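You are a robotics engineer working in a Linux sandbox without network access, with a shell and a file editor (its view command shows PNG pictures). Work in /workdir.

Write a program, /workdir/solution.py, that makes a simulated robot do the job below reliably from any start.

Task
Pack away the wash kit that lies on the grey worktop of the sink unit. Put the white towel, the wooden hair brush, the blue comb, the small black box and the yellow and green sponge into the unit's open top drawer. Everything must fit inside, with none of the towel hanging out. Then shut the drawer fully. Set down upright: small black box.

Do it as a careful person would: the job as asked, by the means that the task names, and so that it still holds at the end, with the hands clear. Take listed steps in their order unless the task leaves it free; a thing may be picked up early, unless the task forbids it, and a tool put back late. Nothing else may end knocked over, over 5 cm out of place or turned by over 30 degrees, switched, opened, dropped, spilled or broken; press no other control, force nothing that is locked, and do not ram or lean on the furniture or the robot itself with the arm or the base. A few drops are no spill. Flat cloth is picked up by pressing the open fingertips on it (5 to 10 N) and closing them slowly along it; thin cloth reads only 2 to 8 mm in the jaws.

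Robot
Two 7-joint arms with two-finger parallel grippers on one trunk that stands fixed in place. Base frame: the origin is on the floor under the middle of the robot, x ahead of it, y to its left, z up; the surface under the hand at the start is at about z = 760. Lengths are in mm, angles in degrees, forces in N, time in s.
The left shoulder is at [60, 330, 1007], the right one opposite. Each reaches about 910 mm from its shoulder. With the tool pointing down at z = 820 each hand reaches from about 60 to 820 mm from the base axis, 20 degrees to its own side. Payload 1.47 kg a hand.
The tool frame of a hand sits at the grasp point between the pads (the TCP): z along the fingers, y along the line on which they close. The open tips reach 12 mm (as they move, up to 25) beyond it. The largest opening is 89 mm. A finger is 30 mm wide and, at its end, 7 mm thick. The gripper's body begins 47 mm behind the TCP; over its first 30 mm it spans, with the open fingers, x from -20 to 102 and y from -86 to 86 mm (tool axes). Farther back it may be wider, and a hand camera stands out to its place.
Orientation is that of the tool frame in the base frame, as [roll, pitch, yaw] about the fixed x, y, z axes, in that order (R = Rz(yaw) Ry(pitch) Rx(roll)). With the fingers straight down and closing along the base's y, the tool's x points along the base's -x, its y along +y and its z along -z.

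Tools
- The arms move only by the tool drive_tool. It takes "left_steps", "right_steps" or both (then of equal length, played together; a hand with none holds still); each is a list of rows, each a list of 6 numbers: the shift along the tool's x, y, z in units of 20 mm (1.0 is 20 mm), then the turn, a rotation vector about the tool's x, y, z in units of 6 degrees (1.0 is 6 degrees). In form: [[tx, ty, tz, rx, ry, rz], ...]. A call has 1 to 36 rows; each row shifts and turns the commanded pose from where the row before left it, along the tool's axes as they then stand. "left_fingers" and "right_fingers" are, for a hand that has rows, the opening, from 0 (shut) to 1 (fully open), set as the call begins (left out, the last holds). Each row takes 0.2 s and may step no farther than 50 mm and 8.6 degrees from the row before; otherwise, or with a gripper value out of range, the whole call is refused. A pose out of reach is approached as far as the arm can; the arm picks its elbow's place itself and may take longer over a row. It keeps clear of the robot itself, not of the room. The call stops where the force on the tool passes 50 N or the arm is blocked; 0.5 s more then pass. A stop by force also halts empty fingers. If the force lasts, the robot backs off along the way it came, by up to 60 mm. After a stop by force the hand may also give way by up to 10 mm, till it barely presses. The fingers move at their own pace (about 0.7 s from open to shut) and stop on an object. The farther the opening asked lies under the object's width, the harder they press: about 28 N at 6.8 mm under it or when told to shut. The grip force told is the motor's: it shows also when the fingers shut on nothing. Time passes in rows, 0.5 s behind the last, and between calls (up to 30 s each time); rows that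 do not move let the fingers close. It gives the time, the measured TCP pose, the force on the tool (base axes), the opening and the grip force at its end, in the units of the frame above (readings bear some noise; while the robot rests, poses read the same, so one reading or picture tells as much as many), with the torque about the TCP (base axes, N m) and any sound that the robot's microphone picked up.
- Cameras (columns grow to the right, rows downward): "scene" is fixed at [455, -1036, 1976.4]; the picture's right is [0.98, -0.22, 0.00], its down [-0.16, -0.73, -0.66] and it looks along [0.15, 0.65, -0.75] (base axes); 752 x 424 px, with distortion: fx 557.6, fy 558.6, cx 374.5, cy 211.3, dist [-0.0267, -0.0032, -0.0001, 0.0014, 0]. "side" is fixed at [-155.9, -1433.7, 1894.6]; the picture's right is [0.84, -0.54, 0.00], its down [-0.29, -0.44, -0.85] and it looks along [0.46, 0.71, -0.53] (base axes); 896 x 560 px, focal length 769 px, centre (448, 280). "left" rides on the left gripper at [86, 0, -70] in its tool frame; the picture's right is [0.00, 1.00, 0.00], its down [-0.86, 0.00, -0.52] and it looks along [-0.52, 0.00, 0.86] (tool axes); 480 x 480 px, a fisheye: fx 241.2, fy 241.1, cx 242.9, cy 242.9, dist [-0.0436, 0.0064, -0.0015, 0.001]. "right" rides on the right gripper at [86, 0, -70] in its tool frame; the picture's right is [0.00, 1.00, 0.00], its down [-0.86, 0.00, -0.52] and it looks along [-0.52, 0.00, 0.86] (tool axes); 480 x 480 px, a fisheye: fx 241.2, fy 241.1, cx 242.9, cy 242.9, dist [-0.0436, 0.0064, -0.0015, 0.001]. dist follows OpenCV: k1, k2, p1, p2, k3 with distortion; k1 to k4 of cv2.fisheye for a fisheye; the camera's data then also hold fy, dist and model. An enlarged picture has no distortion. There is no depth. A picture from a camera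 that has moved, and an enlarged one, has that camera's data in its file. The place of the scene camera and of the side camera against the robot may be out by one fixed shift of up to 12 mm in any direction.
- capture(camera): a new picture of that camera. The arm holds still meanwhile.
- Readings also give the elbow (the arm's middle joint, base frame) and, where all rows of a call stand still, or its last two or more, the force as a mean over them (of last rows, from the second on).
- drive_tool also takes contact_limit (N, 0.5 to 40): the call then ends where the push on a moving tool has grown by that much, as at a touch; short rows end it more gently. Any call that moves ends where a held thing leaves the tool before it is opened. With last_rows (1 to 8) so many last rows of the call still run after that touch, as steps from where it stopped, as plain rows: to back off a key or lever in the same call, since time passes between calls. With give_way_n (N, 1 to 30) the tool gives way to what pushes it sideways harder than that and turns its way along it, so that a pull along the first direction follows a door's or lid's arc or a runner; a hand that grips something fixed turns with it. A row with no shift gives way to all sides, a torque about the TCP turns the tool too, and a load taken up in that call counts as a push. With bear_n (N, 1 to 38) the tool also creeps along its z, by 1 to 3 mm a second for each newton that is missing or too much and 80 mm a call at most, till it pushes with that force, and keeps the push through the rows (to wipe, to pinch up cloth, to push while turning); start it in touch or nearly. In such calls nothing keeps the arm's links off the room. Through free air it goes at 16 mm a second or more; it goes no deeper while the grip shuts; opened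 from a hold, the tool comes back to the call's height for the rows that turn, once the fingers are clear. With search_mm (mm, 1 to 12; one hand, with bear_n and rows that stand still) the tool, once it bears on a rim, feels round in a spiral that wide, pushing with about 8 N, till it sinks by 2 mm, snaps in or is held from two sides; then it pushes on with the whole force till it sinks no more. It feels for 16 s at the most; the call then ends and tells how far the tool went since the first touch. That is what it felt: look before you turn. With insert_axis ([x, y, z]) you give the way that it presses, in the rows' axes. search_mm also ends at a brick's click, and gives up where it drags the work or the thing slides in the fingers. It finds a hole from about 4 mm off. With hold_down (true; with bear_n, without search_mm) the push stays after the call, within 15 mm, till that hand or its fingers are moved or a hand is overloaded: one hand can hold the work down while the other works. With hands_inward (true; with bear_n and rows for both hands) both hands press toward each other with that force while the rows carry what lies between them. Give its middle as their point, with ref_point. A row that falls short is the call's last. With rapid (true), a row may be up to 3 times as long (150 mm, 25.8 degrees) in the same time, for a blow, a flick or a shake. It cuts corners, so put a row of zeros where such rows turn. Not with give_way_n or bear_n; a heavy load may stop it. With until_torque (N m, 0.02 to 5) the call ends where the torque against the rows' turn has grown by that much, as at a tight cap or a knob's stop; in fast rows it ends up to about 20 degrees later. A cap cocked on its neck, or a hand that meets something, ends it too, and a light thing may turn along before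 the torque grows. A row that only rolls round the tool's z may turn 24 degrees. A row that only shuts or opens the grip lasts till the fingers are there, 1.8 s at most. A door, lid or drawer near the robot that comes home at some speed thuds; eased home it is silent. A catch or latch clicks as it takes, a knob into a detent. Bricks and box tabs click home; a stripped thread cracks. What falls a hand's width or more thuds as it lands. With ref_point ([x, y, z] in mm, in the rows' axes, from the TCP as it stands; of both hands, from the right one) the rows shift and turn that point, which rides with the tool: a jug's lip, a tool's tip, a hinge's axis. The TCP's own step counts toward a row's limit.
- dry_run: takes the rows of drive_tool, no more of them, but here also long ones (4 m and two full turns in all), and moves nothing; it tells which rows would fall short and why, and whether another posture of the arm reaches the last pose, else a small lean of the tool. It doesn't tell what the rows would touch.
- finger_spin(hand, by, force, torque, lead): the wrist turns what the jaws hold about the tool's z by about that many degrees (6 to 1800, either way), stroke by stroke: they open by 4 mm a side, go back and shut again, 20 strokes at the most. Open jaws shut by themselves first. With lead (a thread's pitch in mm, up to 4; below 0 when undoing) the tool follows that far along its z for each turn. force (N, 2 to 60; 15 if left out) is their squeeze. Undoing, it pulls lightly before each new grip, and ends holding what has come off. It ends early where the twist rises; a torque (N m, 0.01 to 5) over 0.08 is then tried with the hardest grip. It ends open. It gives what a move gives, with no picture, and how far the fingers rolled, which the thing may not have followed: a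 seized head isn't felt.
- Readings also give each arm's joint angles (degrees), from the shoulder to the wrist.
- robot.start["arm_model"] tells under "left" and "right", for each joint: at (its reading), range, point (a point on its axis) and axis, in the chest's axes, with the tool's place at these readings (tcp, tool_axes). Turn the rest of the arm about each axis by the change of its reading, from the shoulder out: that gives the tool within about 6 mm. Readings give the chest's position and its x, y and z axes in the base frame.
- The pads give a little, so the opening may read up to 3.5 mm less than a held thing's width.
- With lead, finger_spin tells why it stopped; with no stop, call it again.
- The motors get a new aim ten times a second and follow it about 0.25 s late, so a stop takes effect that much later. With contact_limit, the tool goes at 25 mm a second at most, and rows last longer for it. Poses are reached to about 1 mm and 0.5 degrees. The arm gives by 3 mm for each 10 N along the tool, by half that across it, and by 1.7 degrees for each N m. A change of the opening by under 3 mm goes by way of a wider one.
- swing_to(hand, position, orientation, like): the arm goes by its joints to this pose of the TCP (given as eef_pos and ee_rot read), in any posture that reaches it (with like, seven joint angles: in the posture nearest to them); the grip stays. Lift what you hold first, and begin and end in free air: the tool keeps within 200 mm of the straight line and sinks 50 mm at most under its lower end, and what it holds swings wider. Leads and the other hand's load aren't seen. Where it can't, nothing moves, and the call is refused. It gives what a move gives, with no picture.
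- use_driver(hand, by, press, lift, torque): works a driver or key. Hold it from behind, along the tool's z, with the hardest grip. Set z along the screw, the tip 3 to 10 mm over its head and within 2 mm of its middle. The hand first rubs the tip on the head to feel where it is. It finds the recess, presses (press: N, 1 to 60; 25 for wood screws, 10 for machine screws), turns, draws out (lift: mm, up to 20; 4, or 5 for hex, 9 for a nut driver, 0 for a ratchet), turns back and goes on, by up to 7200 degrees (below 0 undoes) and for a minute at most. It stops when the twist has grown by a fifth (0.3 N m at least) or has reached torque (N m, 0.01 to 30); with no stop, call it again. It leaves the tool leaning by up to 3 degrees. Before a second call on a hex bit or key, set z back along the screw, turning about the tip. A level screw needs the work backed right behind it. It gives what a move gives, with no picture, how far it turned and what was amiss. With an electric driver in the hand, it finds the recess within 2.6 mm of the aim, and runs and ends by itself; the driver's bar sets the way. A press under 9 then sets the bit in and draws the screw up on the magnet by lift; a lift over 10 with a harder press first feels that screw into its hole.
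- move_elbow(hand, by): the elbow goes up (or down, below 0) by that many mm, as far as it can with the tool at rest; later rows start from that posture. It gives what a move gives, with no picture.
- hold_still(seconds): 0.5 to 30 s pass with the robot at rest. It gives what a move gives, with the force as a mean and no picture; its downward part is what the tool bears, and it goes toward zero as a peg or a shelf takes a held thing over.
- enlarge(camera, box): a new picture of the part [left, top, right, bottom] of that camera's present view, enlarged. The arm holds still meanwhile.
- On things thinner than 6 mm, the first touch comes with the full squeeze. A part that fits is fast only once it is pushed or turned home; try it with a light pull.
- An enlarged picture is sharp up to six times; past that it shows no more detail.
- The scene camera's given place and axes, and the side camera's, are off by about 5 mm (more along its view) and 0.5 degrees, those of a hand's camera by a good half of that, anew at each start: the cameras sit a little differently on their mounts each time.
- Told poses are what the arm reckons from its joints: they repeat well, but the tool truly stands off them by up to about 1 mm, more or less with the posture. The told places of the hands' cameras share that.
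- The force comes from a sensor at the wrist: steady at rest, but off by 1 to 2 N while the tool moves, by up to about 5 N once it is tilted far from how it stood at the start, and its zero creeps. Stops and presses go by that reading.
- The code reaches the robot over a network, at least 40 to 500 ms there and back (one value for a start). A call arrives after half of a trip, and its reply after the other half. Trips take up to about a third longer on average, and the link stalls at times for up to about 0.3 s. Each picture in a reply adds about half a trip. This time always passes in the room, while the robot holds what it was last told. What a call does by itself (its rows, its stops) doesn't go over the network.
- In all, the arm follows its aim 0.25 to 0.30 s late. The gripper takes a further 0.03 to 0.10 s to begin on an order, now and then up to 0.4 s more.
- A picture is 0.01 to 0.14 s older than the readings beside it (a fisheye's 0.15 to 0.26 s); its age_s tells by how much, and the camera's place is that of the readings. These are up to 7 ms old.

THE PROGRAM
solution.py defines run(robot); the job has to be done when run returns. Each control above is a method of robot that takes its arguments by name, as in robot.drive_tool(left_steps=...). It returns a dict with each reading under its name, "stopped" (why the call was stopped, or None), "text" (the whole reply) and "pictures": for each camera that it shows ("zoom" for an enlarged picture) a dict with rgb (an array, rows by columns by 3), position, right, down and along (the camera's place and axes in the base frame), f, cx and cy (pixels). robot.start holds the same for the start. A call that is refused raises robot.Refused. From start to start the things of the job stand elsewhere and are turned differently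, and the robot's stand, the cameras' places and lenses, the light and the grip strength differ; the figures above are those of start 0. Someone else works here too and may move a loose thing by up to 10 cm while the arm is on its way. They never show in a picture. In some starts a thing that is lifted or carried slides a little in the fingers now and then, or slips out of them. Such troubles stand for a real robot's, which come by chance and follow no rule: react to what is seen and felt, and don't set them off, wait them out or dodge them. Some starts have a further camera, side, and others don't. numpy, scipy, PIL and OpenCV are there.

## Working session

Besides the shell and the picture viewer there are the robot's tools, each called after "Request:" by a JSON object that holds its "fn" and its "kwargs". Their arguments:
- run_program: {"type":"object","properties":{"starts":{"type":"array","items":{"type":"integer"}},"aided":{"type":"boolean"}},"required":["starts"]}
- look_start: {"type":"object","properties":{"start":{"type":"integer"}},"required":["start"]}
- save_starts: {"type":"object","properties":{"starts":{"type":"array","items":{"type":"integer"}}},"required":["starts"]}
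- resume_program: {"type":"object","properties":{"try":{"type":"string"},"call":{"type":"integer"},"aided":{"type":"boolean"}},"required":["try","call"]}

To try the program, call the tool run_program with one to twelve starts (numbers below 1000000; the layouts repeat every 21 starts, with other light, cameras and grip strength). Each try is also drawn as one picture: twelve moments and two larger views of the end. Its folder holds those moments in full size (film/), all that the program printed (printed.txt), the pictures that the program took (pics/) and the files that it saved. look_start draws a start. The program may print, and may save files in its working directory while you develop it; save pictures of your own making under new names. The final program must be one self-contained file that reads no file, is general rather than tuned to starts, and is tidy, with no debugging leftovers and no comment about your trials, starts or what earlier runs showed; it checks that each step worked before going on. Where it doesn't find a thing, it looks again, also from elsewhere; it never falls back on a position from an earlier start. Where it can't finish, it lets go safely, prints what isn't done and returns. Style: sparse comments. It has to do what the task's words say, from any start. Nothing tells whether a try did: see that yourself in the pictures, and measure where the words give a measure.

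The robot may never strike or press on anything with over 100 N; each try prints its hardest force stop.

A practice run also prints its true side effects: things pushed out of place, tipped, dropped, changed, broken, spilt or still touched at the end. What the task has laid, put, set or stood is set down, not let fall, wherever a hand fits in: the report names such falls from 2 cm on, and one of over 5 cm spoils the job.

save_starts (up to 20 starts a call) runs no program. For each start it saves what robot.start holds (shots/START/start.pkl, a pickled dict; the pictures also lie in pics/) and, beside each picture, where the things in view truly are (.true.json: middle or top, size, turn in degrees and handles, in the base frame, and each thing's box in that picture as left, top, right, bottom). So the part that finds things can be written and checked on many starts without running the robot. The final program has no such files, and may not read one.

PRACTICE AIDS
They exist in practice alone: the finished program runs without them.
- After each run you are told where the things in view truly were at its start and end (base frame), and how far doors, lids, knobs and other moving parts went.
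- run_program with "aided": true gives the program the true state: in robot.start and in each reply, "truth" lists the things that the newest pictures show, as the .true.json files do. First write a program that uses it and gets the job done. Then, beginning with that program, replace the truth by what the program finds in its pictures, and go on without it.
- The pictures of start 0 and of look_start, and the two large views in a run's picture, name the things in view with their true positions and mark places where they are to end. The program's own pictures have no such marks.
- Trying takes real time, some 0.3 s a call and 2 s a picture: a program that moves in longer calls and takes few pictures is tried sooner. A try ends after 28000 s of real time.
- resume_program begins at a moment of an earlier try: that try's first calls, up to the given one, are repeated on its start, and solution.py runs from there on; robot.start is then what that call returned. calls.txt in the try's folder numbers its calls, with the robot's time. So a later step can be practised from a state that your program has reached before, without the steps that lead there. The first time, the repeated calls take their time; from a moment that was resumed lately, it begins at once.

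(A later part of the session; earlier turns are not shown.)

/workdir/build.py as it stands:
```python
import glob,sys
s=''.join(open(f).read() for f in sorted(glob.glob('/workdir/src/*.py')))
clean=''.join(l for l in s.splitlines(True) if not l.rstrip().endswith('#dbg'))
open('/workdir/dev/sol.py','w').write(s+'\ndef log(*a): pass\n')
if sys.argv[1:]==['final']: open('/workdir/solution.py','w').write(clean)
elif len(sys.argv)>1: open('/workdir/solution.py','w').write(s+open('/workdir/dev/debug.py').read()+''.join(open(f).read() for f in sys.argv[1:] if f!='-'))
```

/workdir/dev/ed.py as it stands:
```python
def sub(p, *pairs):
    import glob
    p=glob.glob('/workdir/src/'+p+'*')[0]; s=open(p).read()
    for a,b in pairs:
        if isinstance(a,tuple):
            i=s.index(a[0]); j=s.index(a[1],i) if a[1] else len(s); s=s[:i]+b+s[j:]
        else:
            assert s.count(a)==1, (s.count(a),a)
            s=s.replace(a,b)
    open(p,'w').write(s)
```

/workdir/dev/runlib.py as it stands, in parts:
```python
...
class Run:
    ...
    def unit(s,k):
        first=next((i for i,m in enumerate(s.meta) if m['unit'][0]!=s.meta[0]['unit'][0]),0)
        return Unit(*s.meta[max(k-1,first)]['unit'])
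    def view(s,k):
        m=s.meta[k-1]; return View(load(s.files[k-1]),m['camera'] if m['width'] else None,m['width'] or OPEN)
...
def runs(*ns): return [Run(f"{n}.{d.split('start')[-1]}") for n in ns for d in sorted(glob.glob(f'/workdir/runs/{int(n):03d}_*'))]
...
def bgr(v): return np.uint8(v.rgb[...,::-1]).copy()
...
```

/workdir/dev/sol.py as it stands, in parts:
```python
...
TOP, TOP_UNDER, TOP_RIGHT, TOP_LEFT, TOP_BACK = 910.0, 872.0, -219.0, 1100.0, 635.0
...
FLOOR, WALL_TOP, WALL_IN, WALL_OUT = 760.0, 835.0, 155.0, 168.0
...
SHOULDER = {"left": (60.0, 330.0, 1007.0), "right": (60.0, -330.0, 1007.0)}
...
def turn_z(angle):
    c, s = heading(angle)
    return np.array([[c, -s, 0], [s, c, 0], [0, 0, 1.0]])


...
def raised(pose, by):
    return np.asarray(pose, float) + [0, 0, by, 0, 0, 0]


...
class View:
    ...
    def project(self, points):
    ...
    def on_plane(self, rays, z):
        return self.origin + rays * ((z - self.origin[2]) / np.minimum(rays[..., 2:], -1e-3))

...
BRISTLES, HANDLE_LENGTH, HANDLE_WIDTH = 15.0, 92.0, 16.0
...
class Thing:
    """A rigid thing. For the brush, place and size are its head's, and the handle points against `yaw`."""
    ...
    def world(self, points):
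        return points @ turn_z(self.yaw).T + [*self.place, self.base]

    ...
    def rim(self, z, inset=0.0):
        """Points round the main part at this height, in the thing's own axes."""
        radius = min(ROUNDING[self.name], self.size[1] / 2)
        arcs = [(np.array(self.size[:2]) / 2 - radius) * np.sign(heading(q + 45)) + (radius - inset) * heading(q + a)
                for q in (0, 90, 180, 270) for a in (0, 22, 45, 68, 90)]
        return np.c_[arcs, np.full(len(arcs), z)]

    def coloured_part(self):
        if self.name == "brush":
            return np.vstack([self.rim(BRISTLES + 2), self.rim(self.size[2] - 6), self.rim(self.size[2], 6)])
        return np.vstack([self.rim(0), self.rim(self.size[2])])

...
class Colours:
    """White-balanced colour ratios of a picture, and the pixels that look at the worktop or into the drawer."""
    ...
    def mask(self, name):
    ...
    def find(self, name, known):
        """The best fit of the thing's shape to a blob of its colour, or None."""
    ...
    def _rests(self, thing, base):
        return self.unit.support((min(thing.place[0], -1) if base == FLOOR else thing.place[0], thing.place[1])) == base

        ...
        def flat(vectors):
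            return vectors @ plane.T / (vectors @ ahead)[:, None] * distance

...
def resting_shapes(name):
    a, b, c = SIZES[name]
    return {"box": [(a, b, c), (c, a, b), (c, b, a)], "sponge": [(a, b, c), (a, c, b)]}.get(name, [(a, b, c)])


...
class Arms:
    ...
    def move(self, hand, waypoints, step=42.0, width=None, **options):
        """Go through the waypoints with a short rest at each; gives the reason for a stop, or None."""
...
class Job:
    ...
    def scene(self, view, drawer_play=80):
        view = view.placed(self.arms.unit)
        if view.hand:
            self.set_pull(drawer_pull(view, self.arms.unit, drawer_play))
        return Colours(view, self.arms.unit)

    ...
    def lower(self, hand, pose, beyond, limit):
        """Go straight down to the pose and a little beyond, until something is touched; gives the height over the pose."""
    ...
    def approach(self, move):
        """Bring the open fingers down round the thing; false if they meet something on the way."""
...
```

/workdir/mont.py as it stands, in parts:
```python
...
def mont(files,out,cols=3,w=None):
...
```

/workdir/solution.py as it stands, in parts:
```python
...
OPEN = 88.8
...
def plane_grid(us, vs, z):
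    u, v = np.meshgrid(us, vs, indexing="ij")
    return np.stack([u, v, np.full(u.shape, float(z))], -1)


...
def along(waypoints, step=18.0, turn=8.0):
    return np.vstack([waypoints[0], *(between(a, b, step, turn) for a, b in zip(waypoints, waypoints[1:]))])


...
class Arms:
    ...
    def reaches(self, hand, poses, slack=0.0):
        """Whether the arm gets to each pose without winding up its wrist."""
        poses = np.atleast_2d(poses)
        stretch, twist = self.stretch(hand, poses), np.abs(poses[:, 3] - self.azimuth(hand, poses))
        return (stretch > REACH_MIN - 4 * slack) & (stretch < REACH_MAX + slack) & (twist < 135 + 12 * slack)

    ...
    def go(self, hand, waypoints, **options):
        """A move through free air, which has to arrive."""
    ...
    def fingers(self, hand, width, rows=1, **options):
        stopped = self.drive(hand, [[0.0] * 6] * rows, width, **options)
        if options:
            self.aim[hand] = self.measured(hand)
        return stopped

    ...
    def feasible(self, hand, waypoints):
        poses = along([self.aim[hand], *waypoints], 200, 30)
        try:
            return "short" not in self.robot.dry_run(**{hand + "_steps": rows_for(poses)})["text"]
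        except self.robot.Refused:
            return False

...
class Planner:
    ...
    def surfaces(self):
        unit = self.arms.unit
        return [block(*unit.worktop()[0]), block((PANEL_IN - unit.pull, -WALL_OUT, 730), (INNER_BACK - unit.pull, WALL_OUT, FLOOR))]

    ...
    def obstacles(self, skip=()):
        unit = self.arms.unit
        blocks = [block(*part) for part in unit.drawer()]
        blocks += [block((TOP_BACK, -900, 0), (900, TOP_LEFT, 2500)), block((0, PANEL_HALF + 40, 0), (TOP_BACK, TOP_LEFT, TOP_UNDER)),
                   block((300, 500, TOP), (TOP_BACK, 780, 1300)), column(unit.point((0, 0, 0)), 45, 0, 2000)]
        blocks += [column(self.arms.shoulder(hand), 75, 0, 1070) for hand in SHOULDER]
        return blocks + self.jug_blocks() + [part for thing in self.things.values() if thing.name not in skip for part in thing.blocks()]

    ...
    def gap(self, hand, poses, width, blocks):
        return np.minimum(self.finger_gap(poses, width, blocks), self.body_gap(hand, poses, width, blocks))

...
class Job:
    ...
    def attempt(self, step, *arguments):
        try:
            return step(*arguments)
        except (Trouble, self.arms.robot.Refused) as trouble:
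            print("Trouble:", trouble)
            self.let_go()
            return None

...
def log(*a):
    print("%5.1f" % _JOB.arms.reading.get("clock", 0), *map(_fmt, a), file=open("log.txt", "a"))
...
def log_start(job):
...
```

View /workdir/pics/m.png

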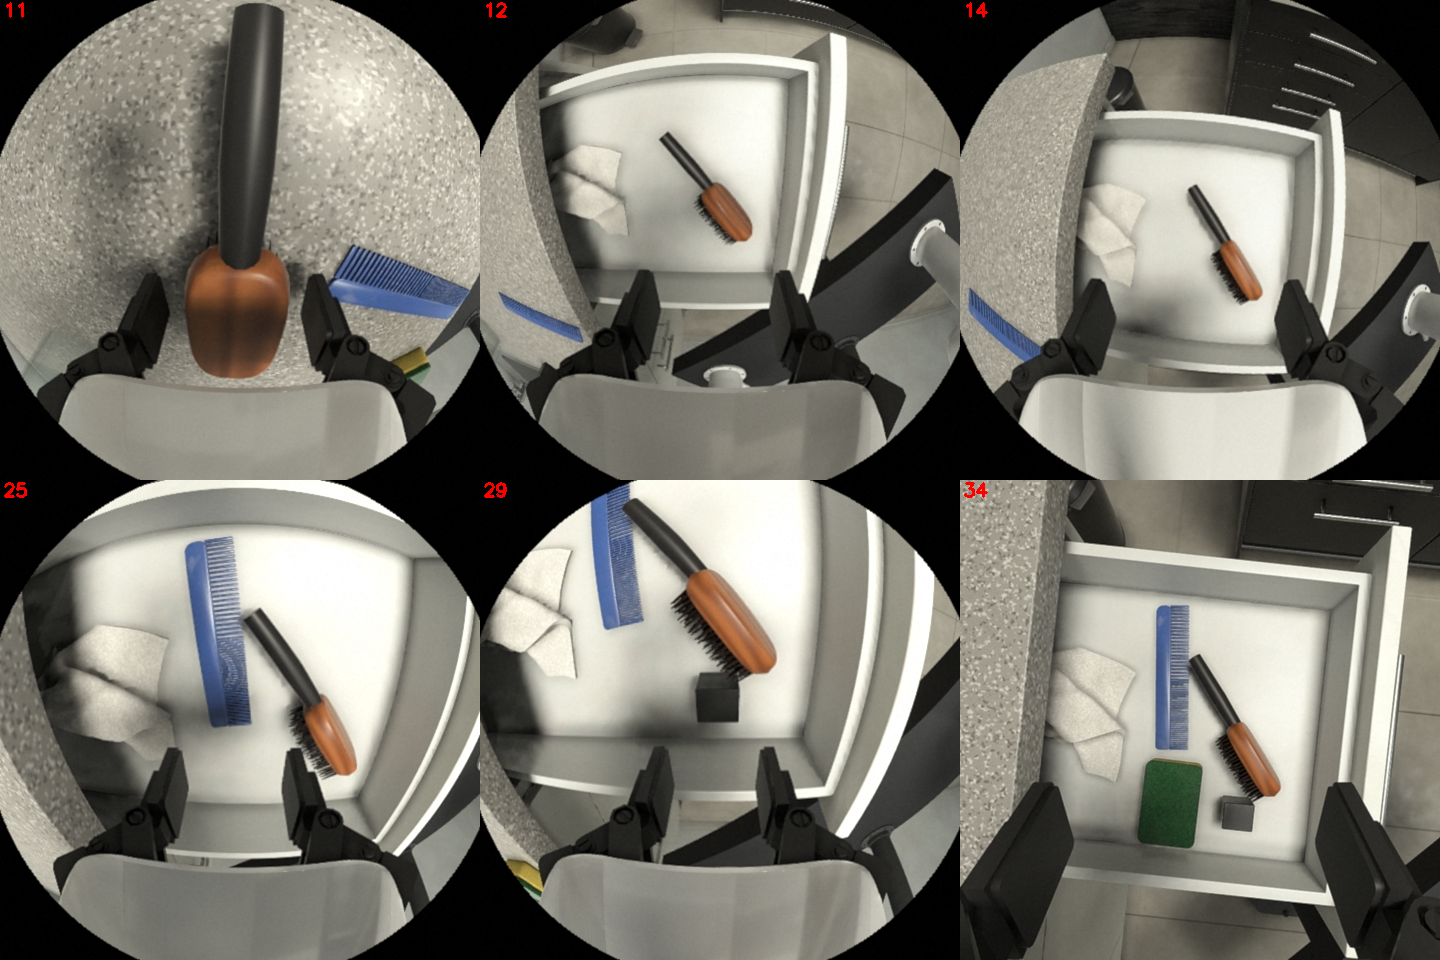

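```bash
cd /workdir/dev; cat > /tmp/p.py <<'E'
from runlib import *
import sol
R=Run('26.119')
for w,h in ((22,49),(26,49),(28,48),(32,46)):
    def cp(self,w=w,h=h):
        if self.name=='brush' and not self.stands:
            wood=replace(self,size=(92,w,h)); return np.vstack([wood.rim(0,6),wood.rim(12),wood.rim(h-12),wood.rim(h,6)])
        if self.name == "brush":
            return np.vstack([self.rim(BRISTLES + 2), self.rim(self.size[2] - 6), self.rim(self.size[2], 6)])
        return np.vstack([self.rim(0), self.rim(self.size[2])])
    Thing.coloured_part=cp
    sol.resting_shapes=lambda n:[(92.,49.,37.),(92.,52.,h)]
    out=[]
    for k in (10,12,14,18,19,25,29,33,34,36,41):
        t=R.scene(k).find('brush',{})
        out.append('%d:'%k+(t and '%.0f %.0f %.0f%s e%.1f'%(*t.place,t.yaw,'' if t.stands else '!',t.error) or '-'))
    print(w,h,' | '.join(out))
E
PYTHONPATH=.:$PYTHONPATH python3 /tmp/p.py
```

```text
22 49 10:238 138 93 e1.9 | 12:-201 63 115! e3.8 | 14:-201 35 129! e2.4 | 18:-207 36 135! e4.3 | 19:-201 36 129! e2.3 | 25:-223 70 127! e4.4 | 29:-199 35 126! e2.4 | 33:-202 34 132! e2.2 | 34:-201 35 128! e3.2 | 36:-200 35 128! e2.3 | 41:-201 35 128! e2.1
26 49 10:238 138 93 e1.9 | 12:-201 54 117! e3.1 | 14:-199 34 128! e2.2 | 18:-203 35 134! e4.5 | 19:-199 34 128! e2.2 | 25:-217 61 127! e3.7 | 29:-199 34 126! e1.7 | 33:-200 33 131! e2.8 | 34:-199 34 128! e2.7 | 36:-198 34 128! e2.3 | 41:-200 34 128! e2.2
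28 48 10:238 138 93 e1.9 | 12:-201 50 118! e2.7 | 14:-199 34 128! e2.3 | 18:-202 35 134! e4.5 | 19:-199 34 128! e2.4 | 25:-214 57 127! e3.3 | 29:-198 34 126! e1.7 | 33:-199 33 131! e3.1 | 34:-199 34 128! e2.6 | 36:-198 34 128! e2.4 | 41:-199 34 127! e2.4
32 46 10:238 138 93 e1.9 | 12:-200 43 120! e2.0 | 14:-200 35 129! e2.6 | 18:-201 34 133! e4.7 | 19:-198 34 128! e2.9 | 25:-210 52 126! e2.8 | 29:-198 34 126! e2.2 | 33:-194 32 131! e3.9 | 34:-199 34 127! e2.7 | 36:-197 33 128! e2.9 | 41:-198 33 127! e2.9
```

```bash
cd /workdir/dev; cat > /tmp/p.py <<'E'
from runlib import *
R=Run('26.119'); ims=[]
t=Thing('brush',np.array([-199,34.]),128,FLOOR,(92,26,49))
for k in (12,14,25,29,33,34):
    s=R.scene(k); im=bgr(s.view)
    pts=np.vstack([t.rim(0,6),t.rim(12),t.rim(37),t.rim(49,6)])
    m=s.mask('brush'); c=cv2.findContours(m,0,1)[0]; cv2.drawContours(im,c,-1,(255,0,0),1)
    cv2.polylines(im,[cv2.convexHull(np.int32(s.view.project(t.world(pts))))],True,(0,255,0),1)
    print(k,s.unit.pull,s.view.origin.round())
    ims.append(cv2.resize(im,(480,480)))
mont(ims,'/workdir/pics/m.png',3)
E
PYTHONPATH=.:$PYTHONPATH python3 /tmp/p.py
```

```text
12 349.8252679052385 [-193. -100. 1081.]
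14 349.8252679052385 [-143.   -0. 1114.]
25 349.8252679052385 [-115.  -89.  962.]
29 349.8252679052385 [-193.   13.  966.]
33 349.8252679052385 [-117.    7.  962.]
34 349.8252679052385 [-143.    2. 1173.]
```

View /workdir/pics/m.png

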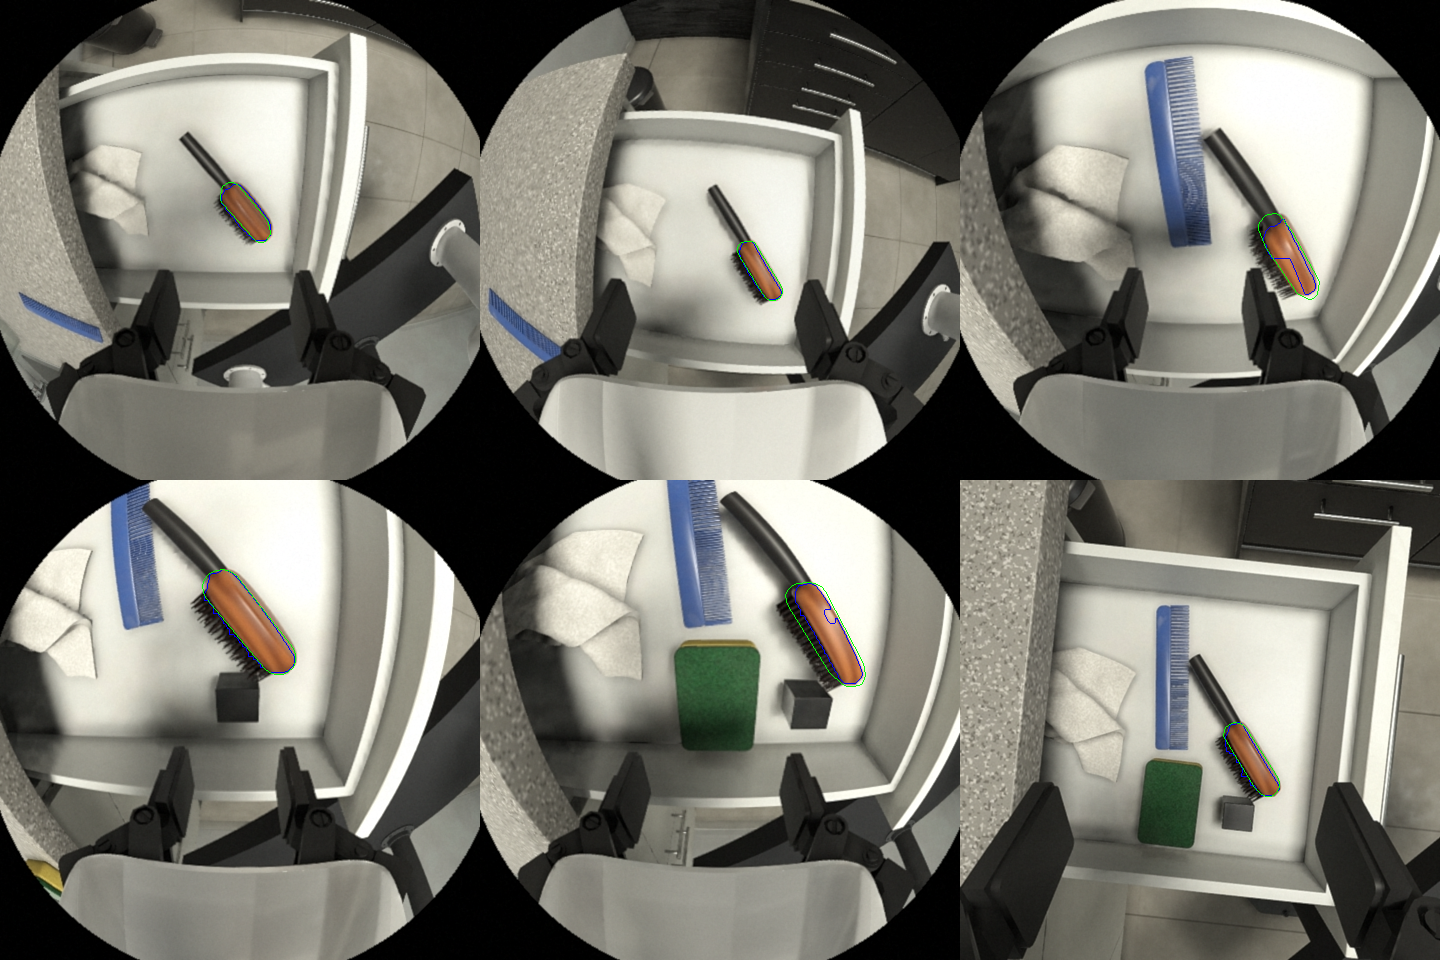

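```bash
cd /workdir/dev; python3 - <<'E'
from ed import sub
sub('40',('''        if self.name == "brush":
            return np.vstack([self.rim(BRISTLES + 2), self.rim(self.size[2] - 6), self.rim(self.size[2], 6)])
        return np.vstack([self.rim(0), self.rim(self.size[2])])
''','''        length, _, height = self.size
        if self.name != "brush":
            return np.vstack([self.rim(0), self.rim(height)])
        if self.stands:
            return np.vstack([self.rim(BRISTLES + 2), self.rim(height - 6), self.rim(height, 6)])
        wood = replace(self, size=(length, WOOD, height))
        return np.vstack([wood.rim(0, 6), wood.rim(12), wood.rim(height - 12), wood.rim(height, 6)])
'''),
('BRISTLES, HANDLE_LENGTH, HANDLE_WIDTH = 15.0, 92.0, 16.0','BRISTLES, WOOD, HANDLE_LENGTH, HANDLE_WIDTH = 15.0, 25.0, 92.0, 16.0'),
('p[4] / (0.2 if base == TOP else 4),','p[4] / (0.2 if base == TOP or p[4] < 0 else 4),'),
('''    return {"box": [(a, b, c), (c, a, b), (c, b, a)], "sponge": [(a, b, c), (a, c, b)]}.get(name, [(a, b, c)])''',
'''    return [(a, b, c), *{"box": [(c, a, b), (c, b, a)], "sponge": [(a, c, b)], "brush": [(a, WOOD + 2 * BRISTLES, b)], "comb": []}[name]]'''))
E
cd ..; cp dev/sol.py /tmp/sol_old.py; python3 build.py; cd dev; cat > /tmp/p.py <<'E'
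from runlib import *
import sol_old, time
R=Run('26.119'); out=[]
for k in (10,12,14,18,19,25,29,33,34,36,41):
    t=R.scene(k).find('brush',{})
    out.append('%d:'%k+(t and '%.0f %.0f %.0f%s e%.1f'%(*t.place,t.yaw,'' if t.stands else '!',t.error) or '-'))
print(' | '.join(out))
for R in runs(26):
    out=[]
    for k in range(3,min(len(R),45)+1):
        if R.meta[k-1]['camera'] not in SHOULDER: continue
        s=R.scene(k)
        for n in ('brush','sponge','comb'):
            a=s.find(n,{}); b=sol_old.Colours.find(s,n,{}) if 0 else None
            so=sol_old.Colours(s.view,s.unit) if n=='brush' else so
            b=so.find(n,{})
            ea,eb=(a.error if a else 9),(b.error if b else 9)
            if min(ea,eb)<4.8 and (abs(ea-eb)>0.8 or a and b and (a.size!=b.size or np.linalg.norm(a.place-b.place)>6)):
                d=lambda t:t and '%.0f %.0f %.0f%s e%.1f'%(*t.place,t.yaw,'' if t.stands else '!',t.error) or '-'
                out.append(f'{k}{n[0]}: {d(b)} > {d(a)}')
    print(R.name,' | '.join(out),flush=True)
E
PYTHONPATH=.:/tmp:$PYTHONPATH timeout 570 python3 /tmp/p.py | cut -c1-900
```

```text
10:238 138 93 e1.9 | 12:-200 34 125! e3.5 | 14:-199 34 128! e2.4 | 18:-202 34 134! e4.5 | 19:-199 34 128! e2.4 | 25:-200 40 126! e5.2 | 29:-199 34 127! e2.0 | 33:-200 33 131! e2.7 | 34:-199 34 128! e2.8 | 36:-198 34 128! e2.4 | 41:-199 33 127! e2.4
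26.117 
26.118 20b: -177 -4 93 e3.2 > -180 -4 94! e2.8 | 33c: -99 -66 93 e2.9 > -99 -58 93 e3.3
26.119 12b: -199 15 125 e5.4 > -200 34 125! e3.5 | 14b: - > -199 34 128! e2.4 | 18b: - > -202 34 134! e4.5 | 19b: - > -199 34 128! e2.4 | 23b: - > -198 33 136! e4.6 | 29b: - > -199 34 127! e2.0 | 33b: - > -200 33 131! e2.7 | 34b: - > -199 34 128! e2.8 | 36b: - > -198 34 128! e2.4 | 40b: - > -202 33 134! e4.3 | 41b: - > -199 33 127! e2.4 | 43b: - > -199 33 128! e2.4
26.120 13b: -176 -11 66 e3.5 > -180 -9 69! e2.7 | 16b: -165 -11 68 e4.2 > -180 -11 73! e3.2 | 18b: -175 -14 67 e3.5 > -180 -11 69! e2.7 | 26b: -175 -9 244 e3.6 > -179 -10 244! e3.4 | 27c: -109 -29 91 e1.9 > -
26.121 13b: -175 -14 421 e3.7 > -179 -12 65! e3.3 | 15b: -134 -13 64 e5.6 > -171 -11 69! e4.4 | 16b: -162 -12 63 e4.3 > -180 -11 66! e3.5 | 18b: -174 -14 62 e3.4 > -178 -12 64! e2.7 | 19b: -139 -7 64 e4.7 > -181 -12 70! e4.6 | 26c: -102 -34 90 e2.9 > -105 -38 89 e4.9 | 27c: -97 -30 91 e1.4 > -
26.122 39b: -241 -106 235 e3.6 > -229 -93 237 e4.0
26.123 33b: -183 -2 271 e3.4 > -188 -2 -90! e3.0 | 36b: -183 -1 91 e4.1 > -188 -2 92! e3.9
26.124 22b: -189 -6 97 e3.0 > -191 -6 98! e2.7 | 35b: -185 -2 95 e3.7 > -192 -5 97! e3.1
26.125 21b: -176 -16 426 e3.3 > -179 -14 68! e2.6 | 29b: -174 -11 245 e3.7 > -178 -12 66! e3.4 | 32b: -176 -12 63 e4.6 > -178 -13 63! e4.0 | 36b: -174 -15 65 e5.3 > -179 -14 68! e4.4
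26.129 18b: -186 -96 267 e3.5 > -191 -97 266! e2.6
26.131 18b: -172 -14 63 e3.1 > -175 -12 64! e2.5
26.150 18b: -186 -94 -94 e3.6 > -192 -95 -94! e2.8
```

```bash
cd /workdir/dev; cat > /tmp/p.py <<'E'
from runlib import *
import sol_old
ims=[]
for r,k,n in (('26.121',27,'comb'),('26.120',27,'comb'),('26.121',26,'comb'),('26.121',18,'brush'),('26.150',18,'brush'),('26.125',21,'brush')):
    R=Run(r); s=R.scene(k); im=bgr(s.view)
    t=sol_old.Colours(s.view,s.unit).find(n,{})
    m=s.mask(n); c=cv2.findContours(m,0,1)[0]; cv2.drawContours(im,c,-1,(255,0,0),1)
    cv2.polylines(im,[cv2.convexHull(np.int32(s.view.project(t.world(t.coloured_part()))))],True,(0,255,0),1)
    print(k,s.unit.pull,s.view.origin.round(),t)
    ims.append(cv2.resize(im,(480,480)))
mont(ims,'/workdir/pics/m.png',3)
E
PYTHONPATH=.:/tmp:$PYTHONPATH python3 /tmp/p.py
```

```text
27 350.9185125920666 [-142.    2. 1169.] Thing(name='comb', place=array([-96.63870687, -30.12704465]), yaw=np.float64(91.36080788906621), base=760.0, size=(175.0, 40.0, 4.0), error=np.float64(1.3651238118207123))
27 351.35807155080954 [-138.    2. 1169.] Thing(name='comb', place=array([-108.66661051,  -29.23909576]), yaw=np.float64(90.75411910344042), base=760.0, size=(175.0, 40.0, 4.0), error=np.float64(1.9434553103253553))
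26 350.9185125920666 [-114.    9.  960.] Thing(name='comb', place=array([-102.02072417,  -33.76599691]), yaw=np.float64(90.4285946642393), base=760.0, size=(175.0, 40.0, 4.0), error=np.float64(2.9019645486187926))
18 350.9185125920666 [-104.  -44.  955.] Thing(name='brush', place=array([-173.61741794,  -14.29141643]), yaw=np.float64(62.374485077178136), base=np.float64(778.3145644211161), size=(92.0, 49.0, 37.0), error=np.float64(3.3632203888656003))
18 351.6170698763831 [-114.  -86.  958.] Thing(name='brush', place=array([-186.11450948,  -94.45708931]), yaw=np.float64(-93.62916741332928), base=np.float64(780.3151643306373), size=(92.0, 49.0, 37.0), error=np.float64(3.567925712371158))
21 350.4375788341169 [-94. -70. 958.] Thing(name='brush', place=array([-175.6729576 ,  -16.02586912]), yaw=np.float64(426.2772820749025), base=np.float64(772.9788508364117), size=(92.0, 49.0, 37.0), error=np.float64(3.2601911337031524))
```

View /workdir/pics/m.png

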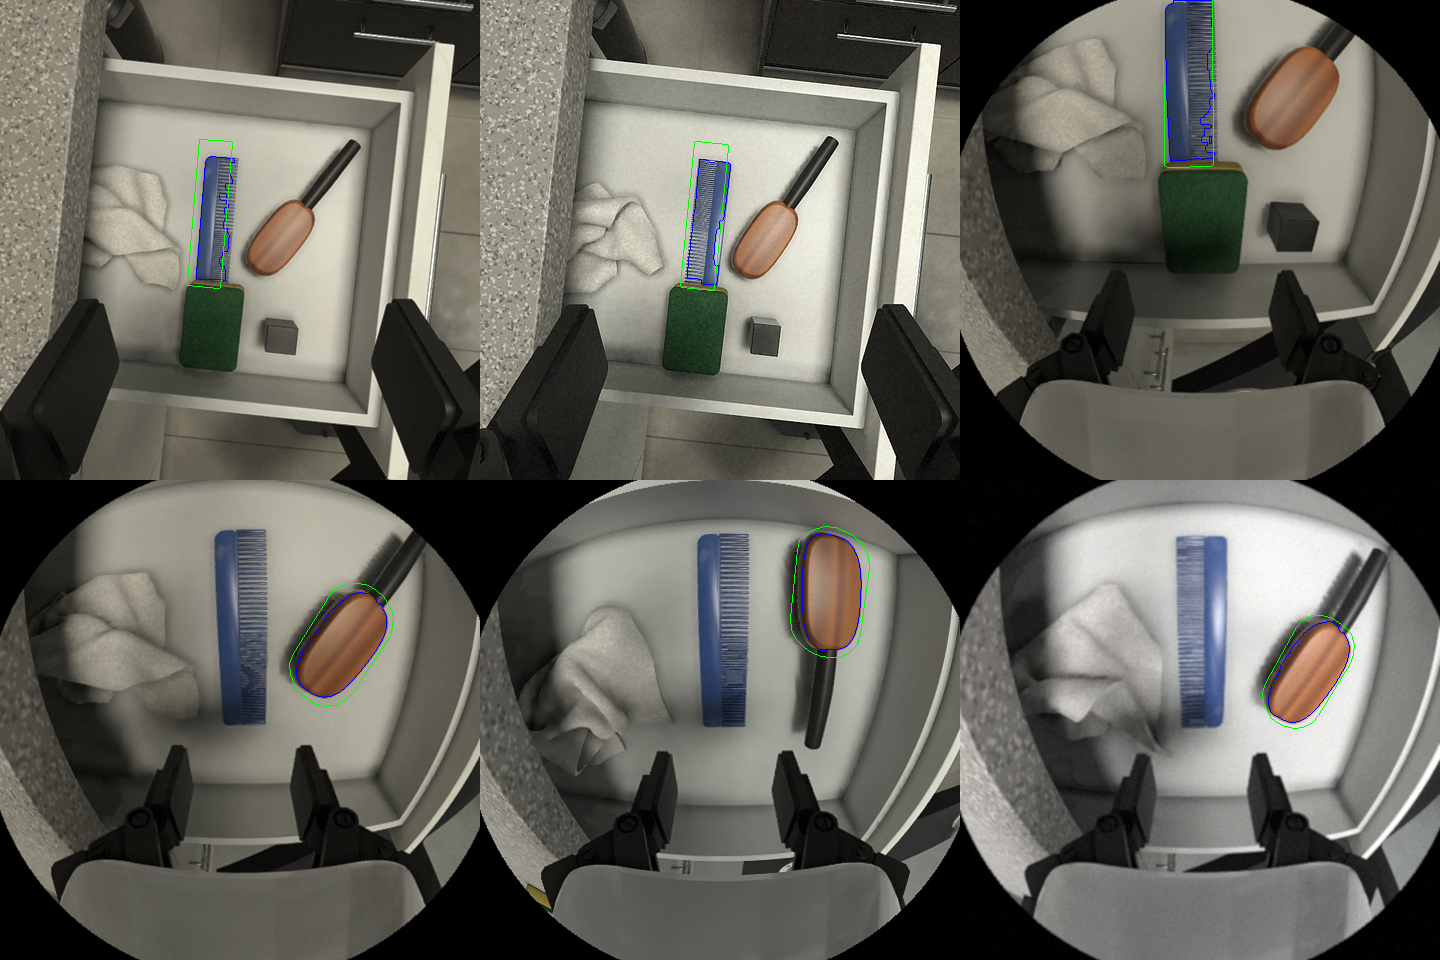

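```bash
cd /workdir/dev; python3 - <<'E'
from ed import sub
sub('40',(('''        (_, _, angle), best = cv2''','''        if not self._rests(best, base):'''),'''        angle = cv2.minAreaRect(np.float32(view.on_plane(rays, middle[2])[:, :2]))[2]
        pixel, fits = distance / view.focal[0], []
        for shape in resting_shapes(name):
            points = Thing(name, middle[:2], 0.0, base, shape).coloured_part()

            def misses(p):
                world = points @ turn_z(p[2]).T + [p[0], p[1], base + p[4]]
                miss = (flat(world - view.origin) @ ways.T).max(0) + p[3] - extent
                play = 4 if base == FLOOR and (p[4] >= 0 or name == "comb") else 0.2
                return np.r_[np.where(open_ended, np.minimum(miss, 0), miss), p[3] / pixel, p[4] / play, (p[:2] - middle[:2]) / 200]

            for yaw in (angle, angle + 90):
                fit = least_squares(misses, [*middle[:2], yaw, 0, 0], loss="soft_l1", max_nfev=25)
                error = np.sqrt(np.mean(fit.fun[:len(ways)] ** 2)) + 0.6 * pixel + 4 * open_ended.mean() + 0.3 * abs(fit.x[3])
                fits.append(Thing(name, fit.x[:2], fit.x[2], base, shape, error))
        best = min(fits, key=lambda fit: fit.error + (0 if fit.stands else 1.2 if name == "brush" else 0.15))
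'''))
sub('70',('''            height, touched = self.lower(hand, raised(move.grasp, -3), 6 + (thing.base - FLOOR) * thing.in_drawer, 3)
            if not touched or height > (20 if thing.in_drawer else 4):
                return False
''','''            height, touched = self.lower(hand, raised(move.grasp, -3), 6, 3)
            if not touched or height > leeway:
                return False
'''),
('''        elif arms.move(hand, [move.grasp], step=4, contact_limit=4):
            return False
''','''        elif arms.move(hand, [move.grasp], step=4, contact_limit=4) and arms.aim[hand][2] > move.grasp[2] + leeway - 4:
            return False
'''),
('''        hand, arms = move.hand, self.arms
        if not self.approach(move):
            return False
''','''        hand, arms, leeway = move.hand, self.arms, 20 if thing.in_drawer else 4
        if not self.approach(move) and arms.aim[hand][2] > move.grasp[2] + leeway:
            return False
'''),
('''        return force > 2 and (thing.name == "sponge" or -7 < width - move.width < 14)
''','''        least = 10 if thing.name == "brush" else move.width - 7
        return force > 2 and (thing.name == "sponge" or least < width < move.width + 14)
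'''))
E
grep -n "\.base" ../src/*.py | cut -c1-170
```

```text
../src/40_things.py:20:        return bool(self.base < TOP - 30)
../src/40_things.py:37:        return points @ turn_z(self.yaw).T + [*self.place, self.base]
../src/40_things.py:270:            pixels = self.view.project(brush.moved(brush.place, yaw, brush.base).world(strips))
../src/60_plan.py:211:                    held = thing.moved(places[k, :2] - shift[k] * heading(yaw + turn[k] % 180), yaw, thing.base)
../src/60_plan.py:300:        heights = [thing.base + SKIM, FLOOR + 52] if thing.in_drawer and base == FLOOR else [] if flip else [TOP + SKIM, TOP + 42]
../src/60_plan.py:304:            clear = raised(move.grasp, min(FLOOR + 52, height) - thing.base)
../src/60_plan.py:306:            start = self.lifted(move.hand, move.grasp - [back, 0, 0, 0, 0, 0], height - thing.base)
```

```bash
cd /workdir/dev; python3 - <<'E'
from ed import sub
sub('40',('strips = plane_grid(along, [-17, -3, 0, 3, 17], brush.size[2] - 8)','strips = plane_grid(along, [-17, -3, 0, 3, 17], brush.size[2] - (8 if brush.stands else 22))'))
E
cat > x_drop.py <<'E'


def run(robot):
    job = Job(robot)
    log_start(job)
    arms, plan = job.arms, job.plan
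    rng = np.random.default_rng(int(abs(robot.start["left_joint angles"][0]) * 10))
    real, left = job.set_down, dict(DROPS)

    def set_down(move, thing):
        if not left.get(thing.name) or not move.goal.in_drawer:
            return real(move, thing)
        hand, goal = move.hand, move.path[-1]
        way = move.path[:-2] if not thing.in_drawer else [raised(move.grasp, 50)]
        for _ in range(200):
            roll = rng.choice([-1, 1]) * rng.uniform(*ROLL[thing.name])
            top = np.r_[rng.uniform(-190, -110), goal[1] * rng.uniform(0, 1), 1000, goal[3], goal[4], 0]
            drop = top + [0, 0, rng.uniform(-110, -30), 0, 0, roll]
            poses = along([way[-1], top, top + [0, 0, 0, 0, 0, roll], drop])
            if plan.gap(hand, poses, OPEN, plan.obstacles((thing.name,)) + plan.surfaces()).min() > 5 and arms.reaches(hand, poses).all() and arms.feasible(hand, [*way, top, top + [0, 0, 0, 0, 0, roll], drop]):
                break
        else:
            log("no drop")
            return real(move, thing)
        left[thing.name] -= 1
        if thing.name == "box":
            plan.box_up = job.label_sought = None
        arms.move(hand, [*way, top, top + [0, 0, 0, 0, 0, roll], drop], step=25)
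        log("DROP", thing.name, drop)
        arms.fingers(hand, OPEN, 3)
        arms.go(hand, [top + [0, 0, 0, 0, 0, roll], top, raised(goal, 150)])
        return False
    job.set_down = set_down
    job.attempt(job.work)
    print(job.packed, job.shut)


ROLL = {"brush": (60, 95), "box": (20, 85), "comb": (0, 40), "sponge": (20, 80)}
DROPS = {"brush": 2, "box": 2, "comb": 1, "sponge": 1}
E
cd ..; python3 build.py dev/x_drop.py; python3 -c "import ast;ast.parse(open('solution.py').read())"
```

```text
(no output)
```

Request:
{"fn": "run_program", "kwargs": {"starts": [1,0,3,5], "aided": true}}

```text
start 1: the program ran to its end; ended at 856 s after 506 calls; force stops 0; side effects: wood brush was dropped, not set down; wide comb was dropped, not set down; papers box was dropped, not set down; wooden hair brush was let fall 14 cm into its place; comb was let fall 9 cm into its place; small black box was let fall 12 cm into its place; picture: runs/027_start1/film.png
truly, at the start (base frame, mm): white neck towel middle [898.0, 196.0, 913.0], its own corners [[708.0, 151.0, 920.0], [826.0, 22.0, 913.0], [1072.0, 246.0, 920.0], [954.0, 374.0, 913.0]], 100% lying open; top wash unit drawer inside top [581.0, 43.0, 760.0], turned -45.0 degrees; wooden hair brush middle [808.0, 407.0, 928.0], turned 64.0 degrees; comb middle [555.0, 353.0, 912.0], turned -111.0 degrees; sponge middle [601.0, 177.0, 926.0]; small black box middle [715.0, 483.0, 930.0], turned 0.0 degrees; top wash unit drawer middle [535.0, -2.0, 780.0], slid to 350.0 (shut 0.0, open 475.0)
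truly, at the end (base frame, mm): white neck towel middle [643.0, 57.0, 776.0], its own corners [[504.0, 52.0, 770.0], [611.0, -69.0, 762.0], [694.0, 65.0, 762.0], [587.0, 66.0, 762.0]], 40% lying open; top wash unit drawer inside top [580.0, 43.0, 760.0], turned -45.0 degrees; wooden hair brush middle [505.0, -104.0, 778.0], turned -45.0 degrees; comb middle [559.0, -60.0, 761.0], turned 134.0 degrees; sponge middle [451.0, 48.0, 776.0]; small black box middle [497.0, -48.0, 782.0], turned 110.0 degrees; top wash unit drawer middle [535.0, -2.0, 780.0], slid to 350.1 (shut 0.0, open 475.0)
truly, parts that move: top wash unit drawer slides from 0 (shut) to 475 (open) mm: 350 at the start, 350 to 350.1 on the way, 350.1 at the end; tap lever turns from 0 (shut) to 40 (open) degrees: -0 at the start, -0 to -0 on the way, -0 at the end; tap spout turns from 0 (shut) to 60 (open) degrees: 0 at the start, 0 to 0 on the way, 0 at the end; second wash unit drawer slides from 0 (shut) to 475 (open) mm: 0 at the start, 0 to 0 on the way, 0 at the end; third wash unit drawer slides from 0 (shut) to 475 (open) mm: 0 at the start, 0 to 0 on the way, 0 at the end
{'sponge', 'towel', 'comb', 'brush'} False

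start 0: the program ran to its end; ended at 960 s after 556 calls; force stops 0; side effects: wide comb tipped; papers box was dropped, not set down; wood brush was dropped, not set down; wooden hair brush was let fall 12 cm into its place; small black box was let fall 16 cm into its place; picture: runs/027_start0/film.png
truly, at the start (base frame, mm): white neck towel middle [874.0, -497.0, 913.0], its own corners [[707.0, -394.0, 920.0], [699.0, -569.0, 913.0], [1031.0, -585.0, 920.0], [1039.0, -411.0, 913.0]], 100% lying open; top wash unit drawer inside top [541.0, -380.0, 760.0], turned -90.0 degrees; wooden hair brush middle [802.0, -318.0, 928.0], turned -159.0 degrees; comb middle [786.0, -240.0, 912.0], turned 180.0 degrees; sponge middle [892.0, -163.0, 926.0]; small black box middle [871.0, -57.0, 930.0], turned -128.0 degrees; top wash unit drawer middle [476.0, -380.0, 780.0], slid to 350.0 (shut 0.0, open 475.0)
truly, at the end (base frame, mm): white neck towel middle [559.0, -389.0, 778.0], its own corners [[508.0, -314.0, 762.0], [526.0, -472.0, 762.0], [571.0, -443.0, 762.0], [545.0, -331.0, 762.0]], 33% lying open; top wash unit drawer inside top [541.0, -380.0, 760.0], turned -90.0 degrees; wooden hair brush middle [349.0, -450.0, 781.0], turned 112.0 degrees; comb middle [455.0, -436.0, 761.0], turned 120.0 degrees; sponge middle [678.0, -363.0, 926.0]; small black box middle [388.0, -279.0, 779.0], turned 0.0 degrees; top wash unit drawer middle [476.0, -380.0, 780.0], slid to 350.1 (shut 0.0, open 475.0)
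truly, parts that move: top wash unit drawer slides from 0 (shut) to 475 (open) mm: 350 at the start, 350 to 350.2 on the way, 350.1 at the end; second wash unit drawer slides from 0 (shut) to 475 (open) mm: 0 at the start, 0 to 0 on the way, 0 at the end; third wash unit drawer slides from 0 (shut) to 475 (open) mm: 0 at the start, 0 to 0 on the way, 0 at the end; tap lever turns from 0 (shut) to 40 (open) degrees: -0 at the start, -0 to -0 on the way, -0 at the end; tap spout turns from 0 (shut) to 60 (open) degrees: 0 at the start, 0 to 0 on the way, 0 at the end
{'brush', 'towel', 'comb', 'box'} False

start 3: the program ran to its end; ended at 638 s after 409 calls; force stops 0; side effects: none; picture: runs/027_start3/film.png
truly, at the start (base frame, mm): white neck towel middle [597.0, 924.0, 913.0], its own corners [[494.0, 757.0, 920.0], [669.0, 749.0, 913.0], [684.0, 1081.0, 920.0], [511.0, 1089.0, 913.0]], 100% lying open; top wash unit drawer inside top [480.0, 591.0, 760.0], turned 0.0 degrees; wooden hair brush middle [421.0, 841.0, 928.0], turned 77.0 degrees; comb middle [295.0, 888.0, 912.0], turned 93.0 degrees; sponge middle [189.0, 807.0, 926.0]; small black box middle [209.0, 682.0, 930.0], turned 58.0 degrees; top wash unit drawer middle [480.0, 527.0, 780.0], slid to 350.0 (shut 0.0, open 475.0)
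truly, at the end (base frame, mm): white neck towel middle [479.0, 1007.0, 778.0], its own corners [[521.0, 902.0, 774.0], [499.0, 957.0, 762.0], [483.0, 1048.0, 762.0], [452.0, 930.0, 762.0]], 33% lying open; wooden hair brush middle [497.0, 947.0, 787.0], turned 0.0 degrees; comb middle [537.0, 864.0, 761.0], turned -1.0 degrees; sponge middle [383.0, 866.0, 776.0]; small black box middle [379.0, 778.0, 779.0], turned -91.0 degrees; top wash unit drawer middle [480.0, 877.0, 780.0], slid to -0.0 (shut 0.0, open 475.0); second wash unit drawer middle [480.0, 877.0, 636.0], slid to 0.0 (shut 0.0, open 475.0)
truly, parts that move: top wash unit drawer slides from 0 (shut) to 475 (open) mm: 350 at the start, -0 to 350 on the way, -0 at the end; second wash unit drawer slides from 0 (shut) to 475 (open) mm: 0 at the start, 0 to 0 on the way, 0 at the end; third wash unit drawer slides from 0 (shut) to 475 (open) mm: 0 at the start, 0 to 0 on the way, 0 at the end; tap lever turns from 0 (shut) to 40 (open) degrees: -0 at the start, -0 to -0 on the way, -0 at the end; tap spout turns from 0 (shut) to 60 (open) degrees: 0 at the start, 0 to 0 on the way, 0 at the end
{'box', 'sponge', 'brush', 'towel', 'comb'} True

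start 5: the program ran to its end; ended at 645 s after 335 calls; force stops 0; side effects: wide comb tipped; sponge was dropped, not set down; wide comb was dropped, not set down; picture: runs/027_start5/film.png
truly, at the start (base frame, mm): white neck towel middle [898.0, 196.0, 913.0], its own corners [[708.0, 151.0, 920.0], [826.0, 22.0, 913.0], [1072.0, 246.0, 920.0], [954.0, 374.0, 913.0]], 100% lying open; top wash unit drawer inside top [581.0, 43.0, 760.0], turned -45.0 degrees; wooden hair brush middle [727.0, 25.0, 928.0], turned 139.0 degrees; comb middle [733.0, 324.0, 912.0], turned 173.0 degrees; sponge middle [475.0, 380.0, 927.0]; small black box middle [638.0, 219.0, 930.0], turned -112.0 degrees; top wash unit drawer middle [535.0, -2.0, 780.0], slid to 350.0 (shut 0.0, open 475.0)
truly, at the end (base frame, mm): white neck towel middle [893.0, 314.0, 778.0], its own corners [[769.0, 329.0, 781.0], [855.0, 256.0, 768.0], [948.0, 319.0, 762.0], [841.0, 316.0, 762.0]], 33% lying open; wooden hair brush middle [745.0, 152.0, 778.0], turned -44.0 degrees; comb middle [767.0, 185.0, 761.0], turned 146.0 degrees; sponge middle [721.0, 232.0, 780.0]; small black box middle [647.0, 251.0, 779.0], turned -135.0 degrees; top wash unit drawer middle [783.0, 245.0, 780.0], slid to -0.0 (shut 0.0, open 475.0); second wash unit drawer middle [783.0, 245.0, 636.0], slid to 0.0 (shut 0.0, open 475.0)
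truly, parts that move: top wash unit drawer slides from 0 (shut) to 475 (open) mm: 350 at the start, -0 to 350 on the way, -0 at the end; second wash unit drawer slides from 0 (shut) to 475 (open) mm: 0 at the start, 0 to 0 on the way, 0 at the end; third wash unit drawer slides from 0 (shut) to 475 (open) mm: 0 at the start, 0 to 0 on the way, 0 at the end; right wash unit sink cupboard door turns from 0 (shut) to 94 (open) degrees: 0 at the start, 0 to 0 on the way, 0 at the end
{'towel', 'comb', 'brush', 'sponge', 'box'} True
```

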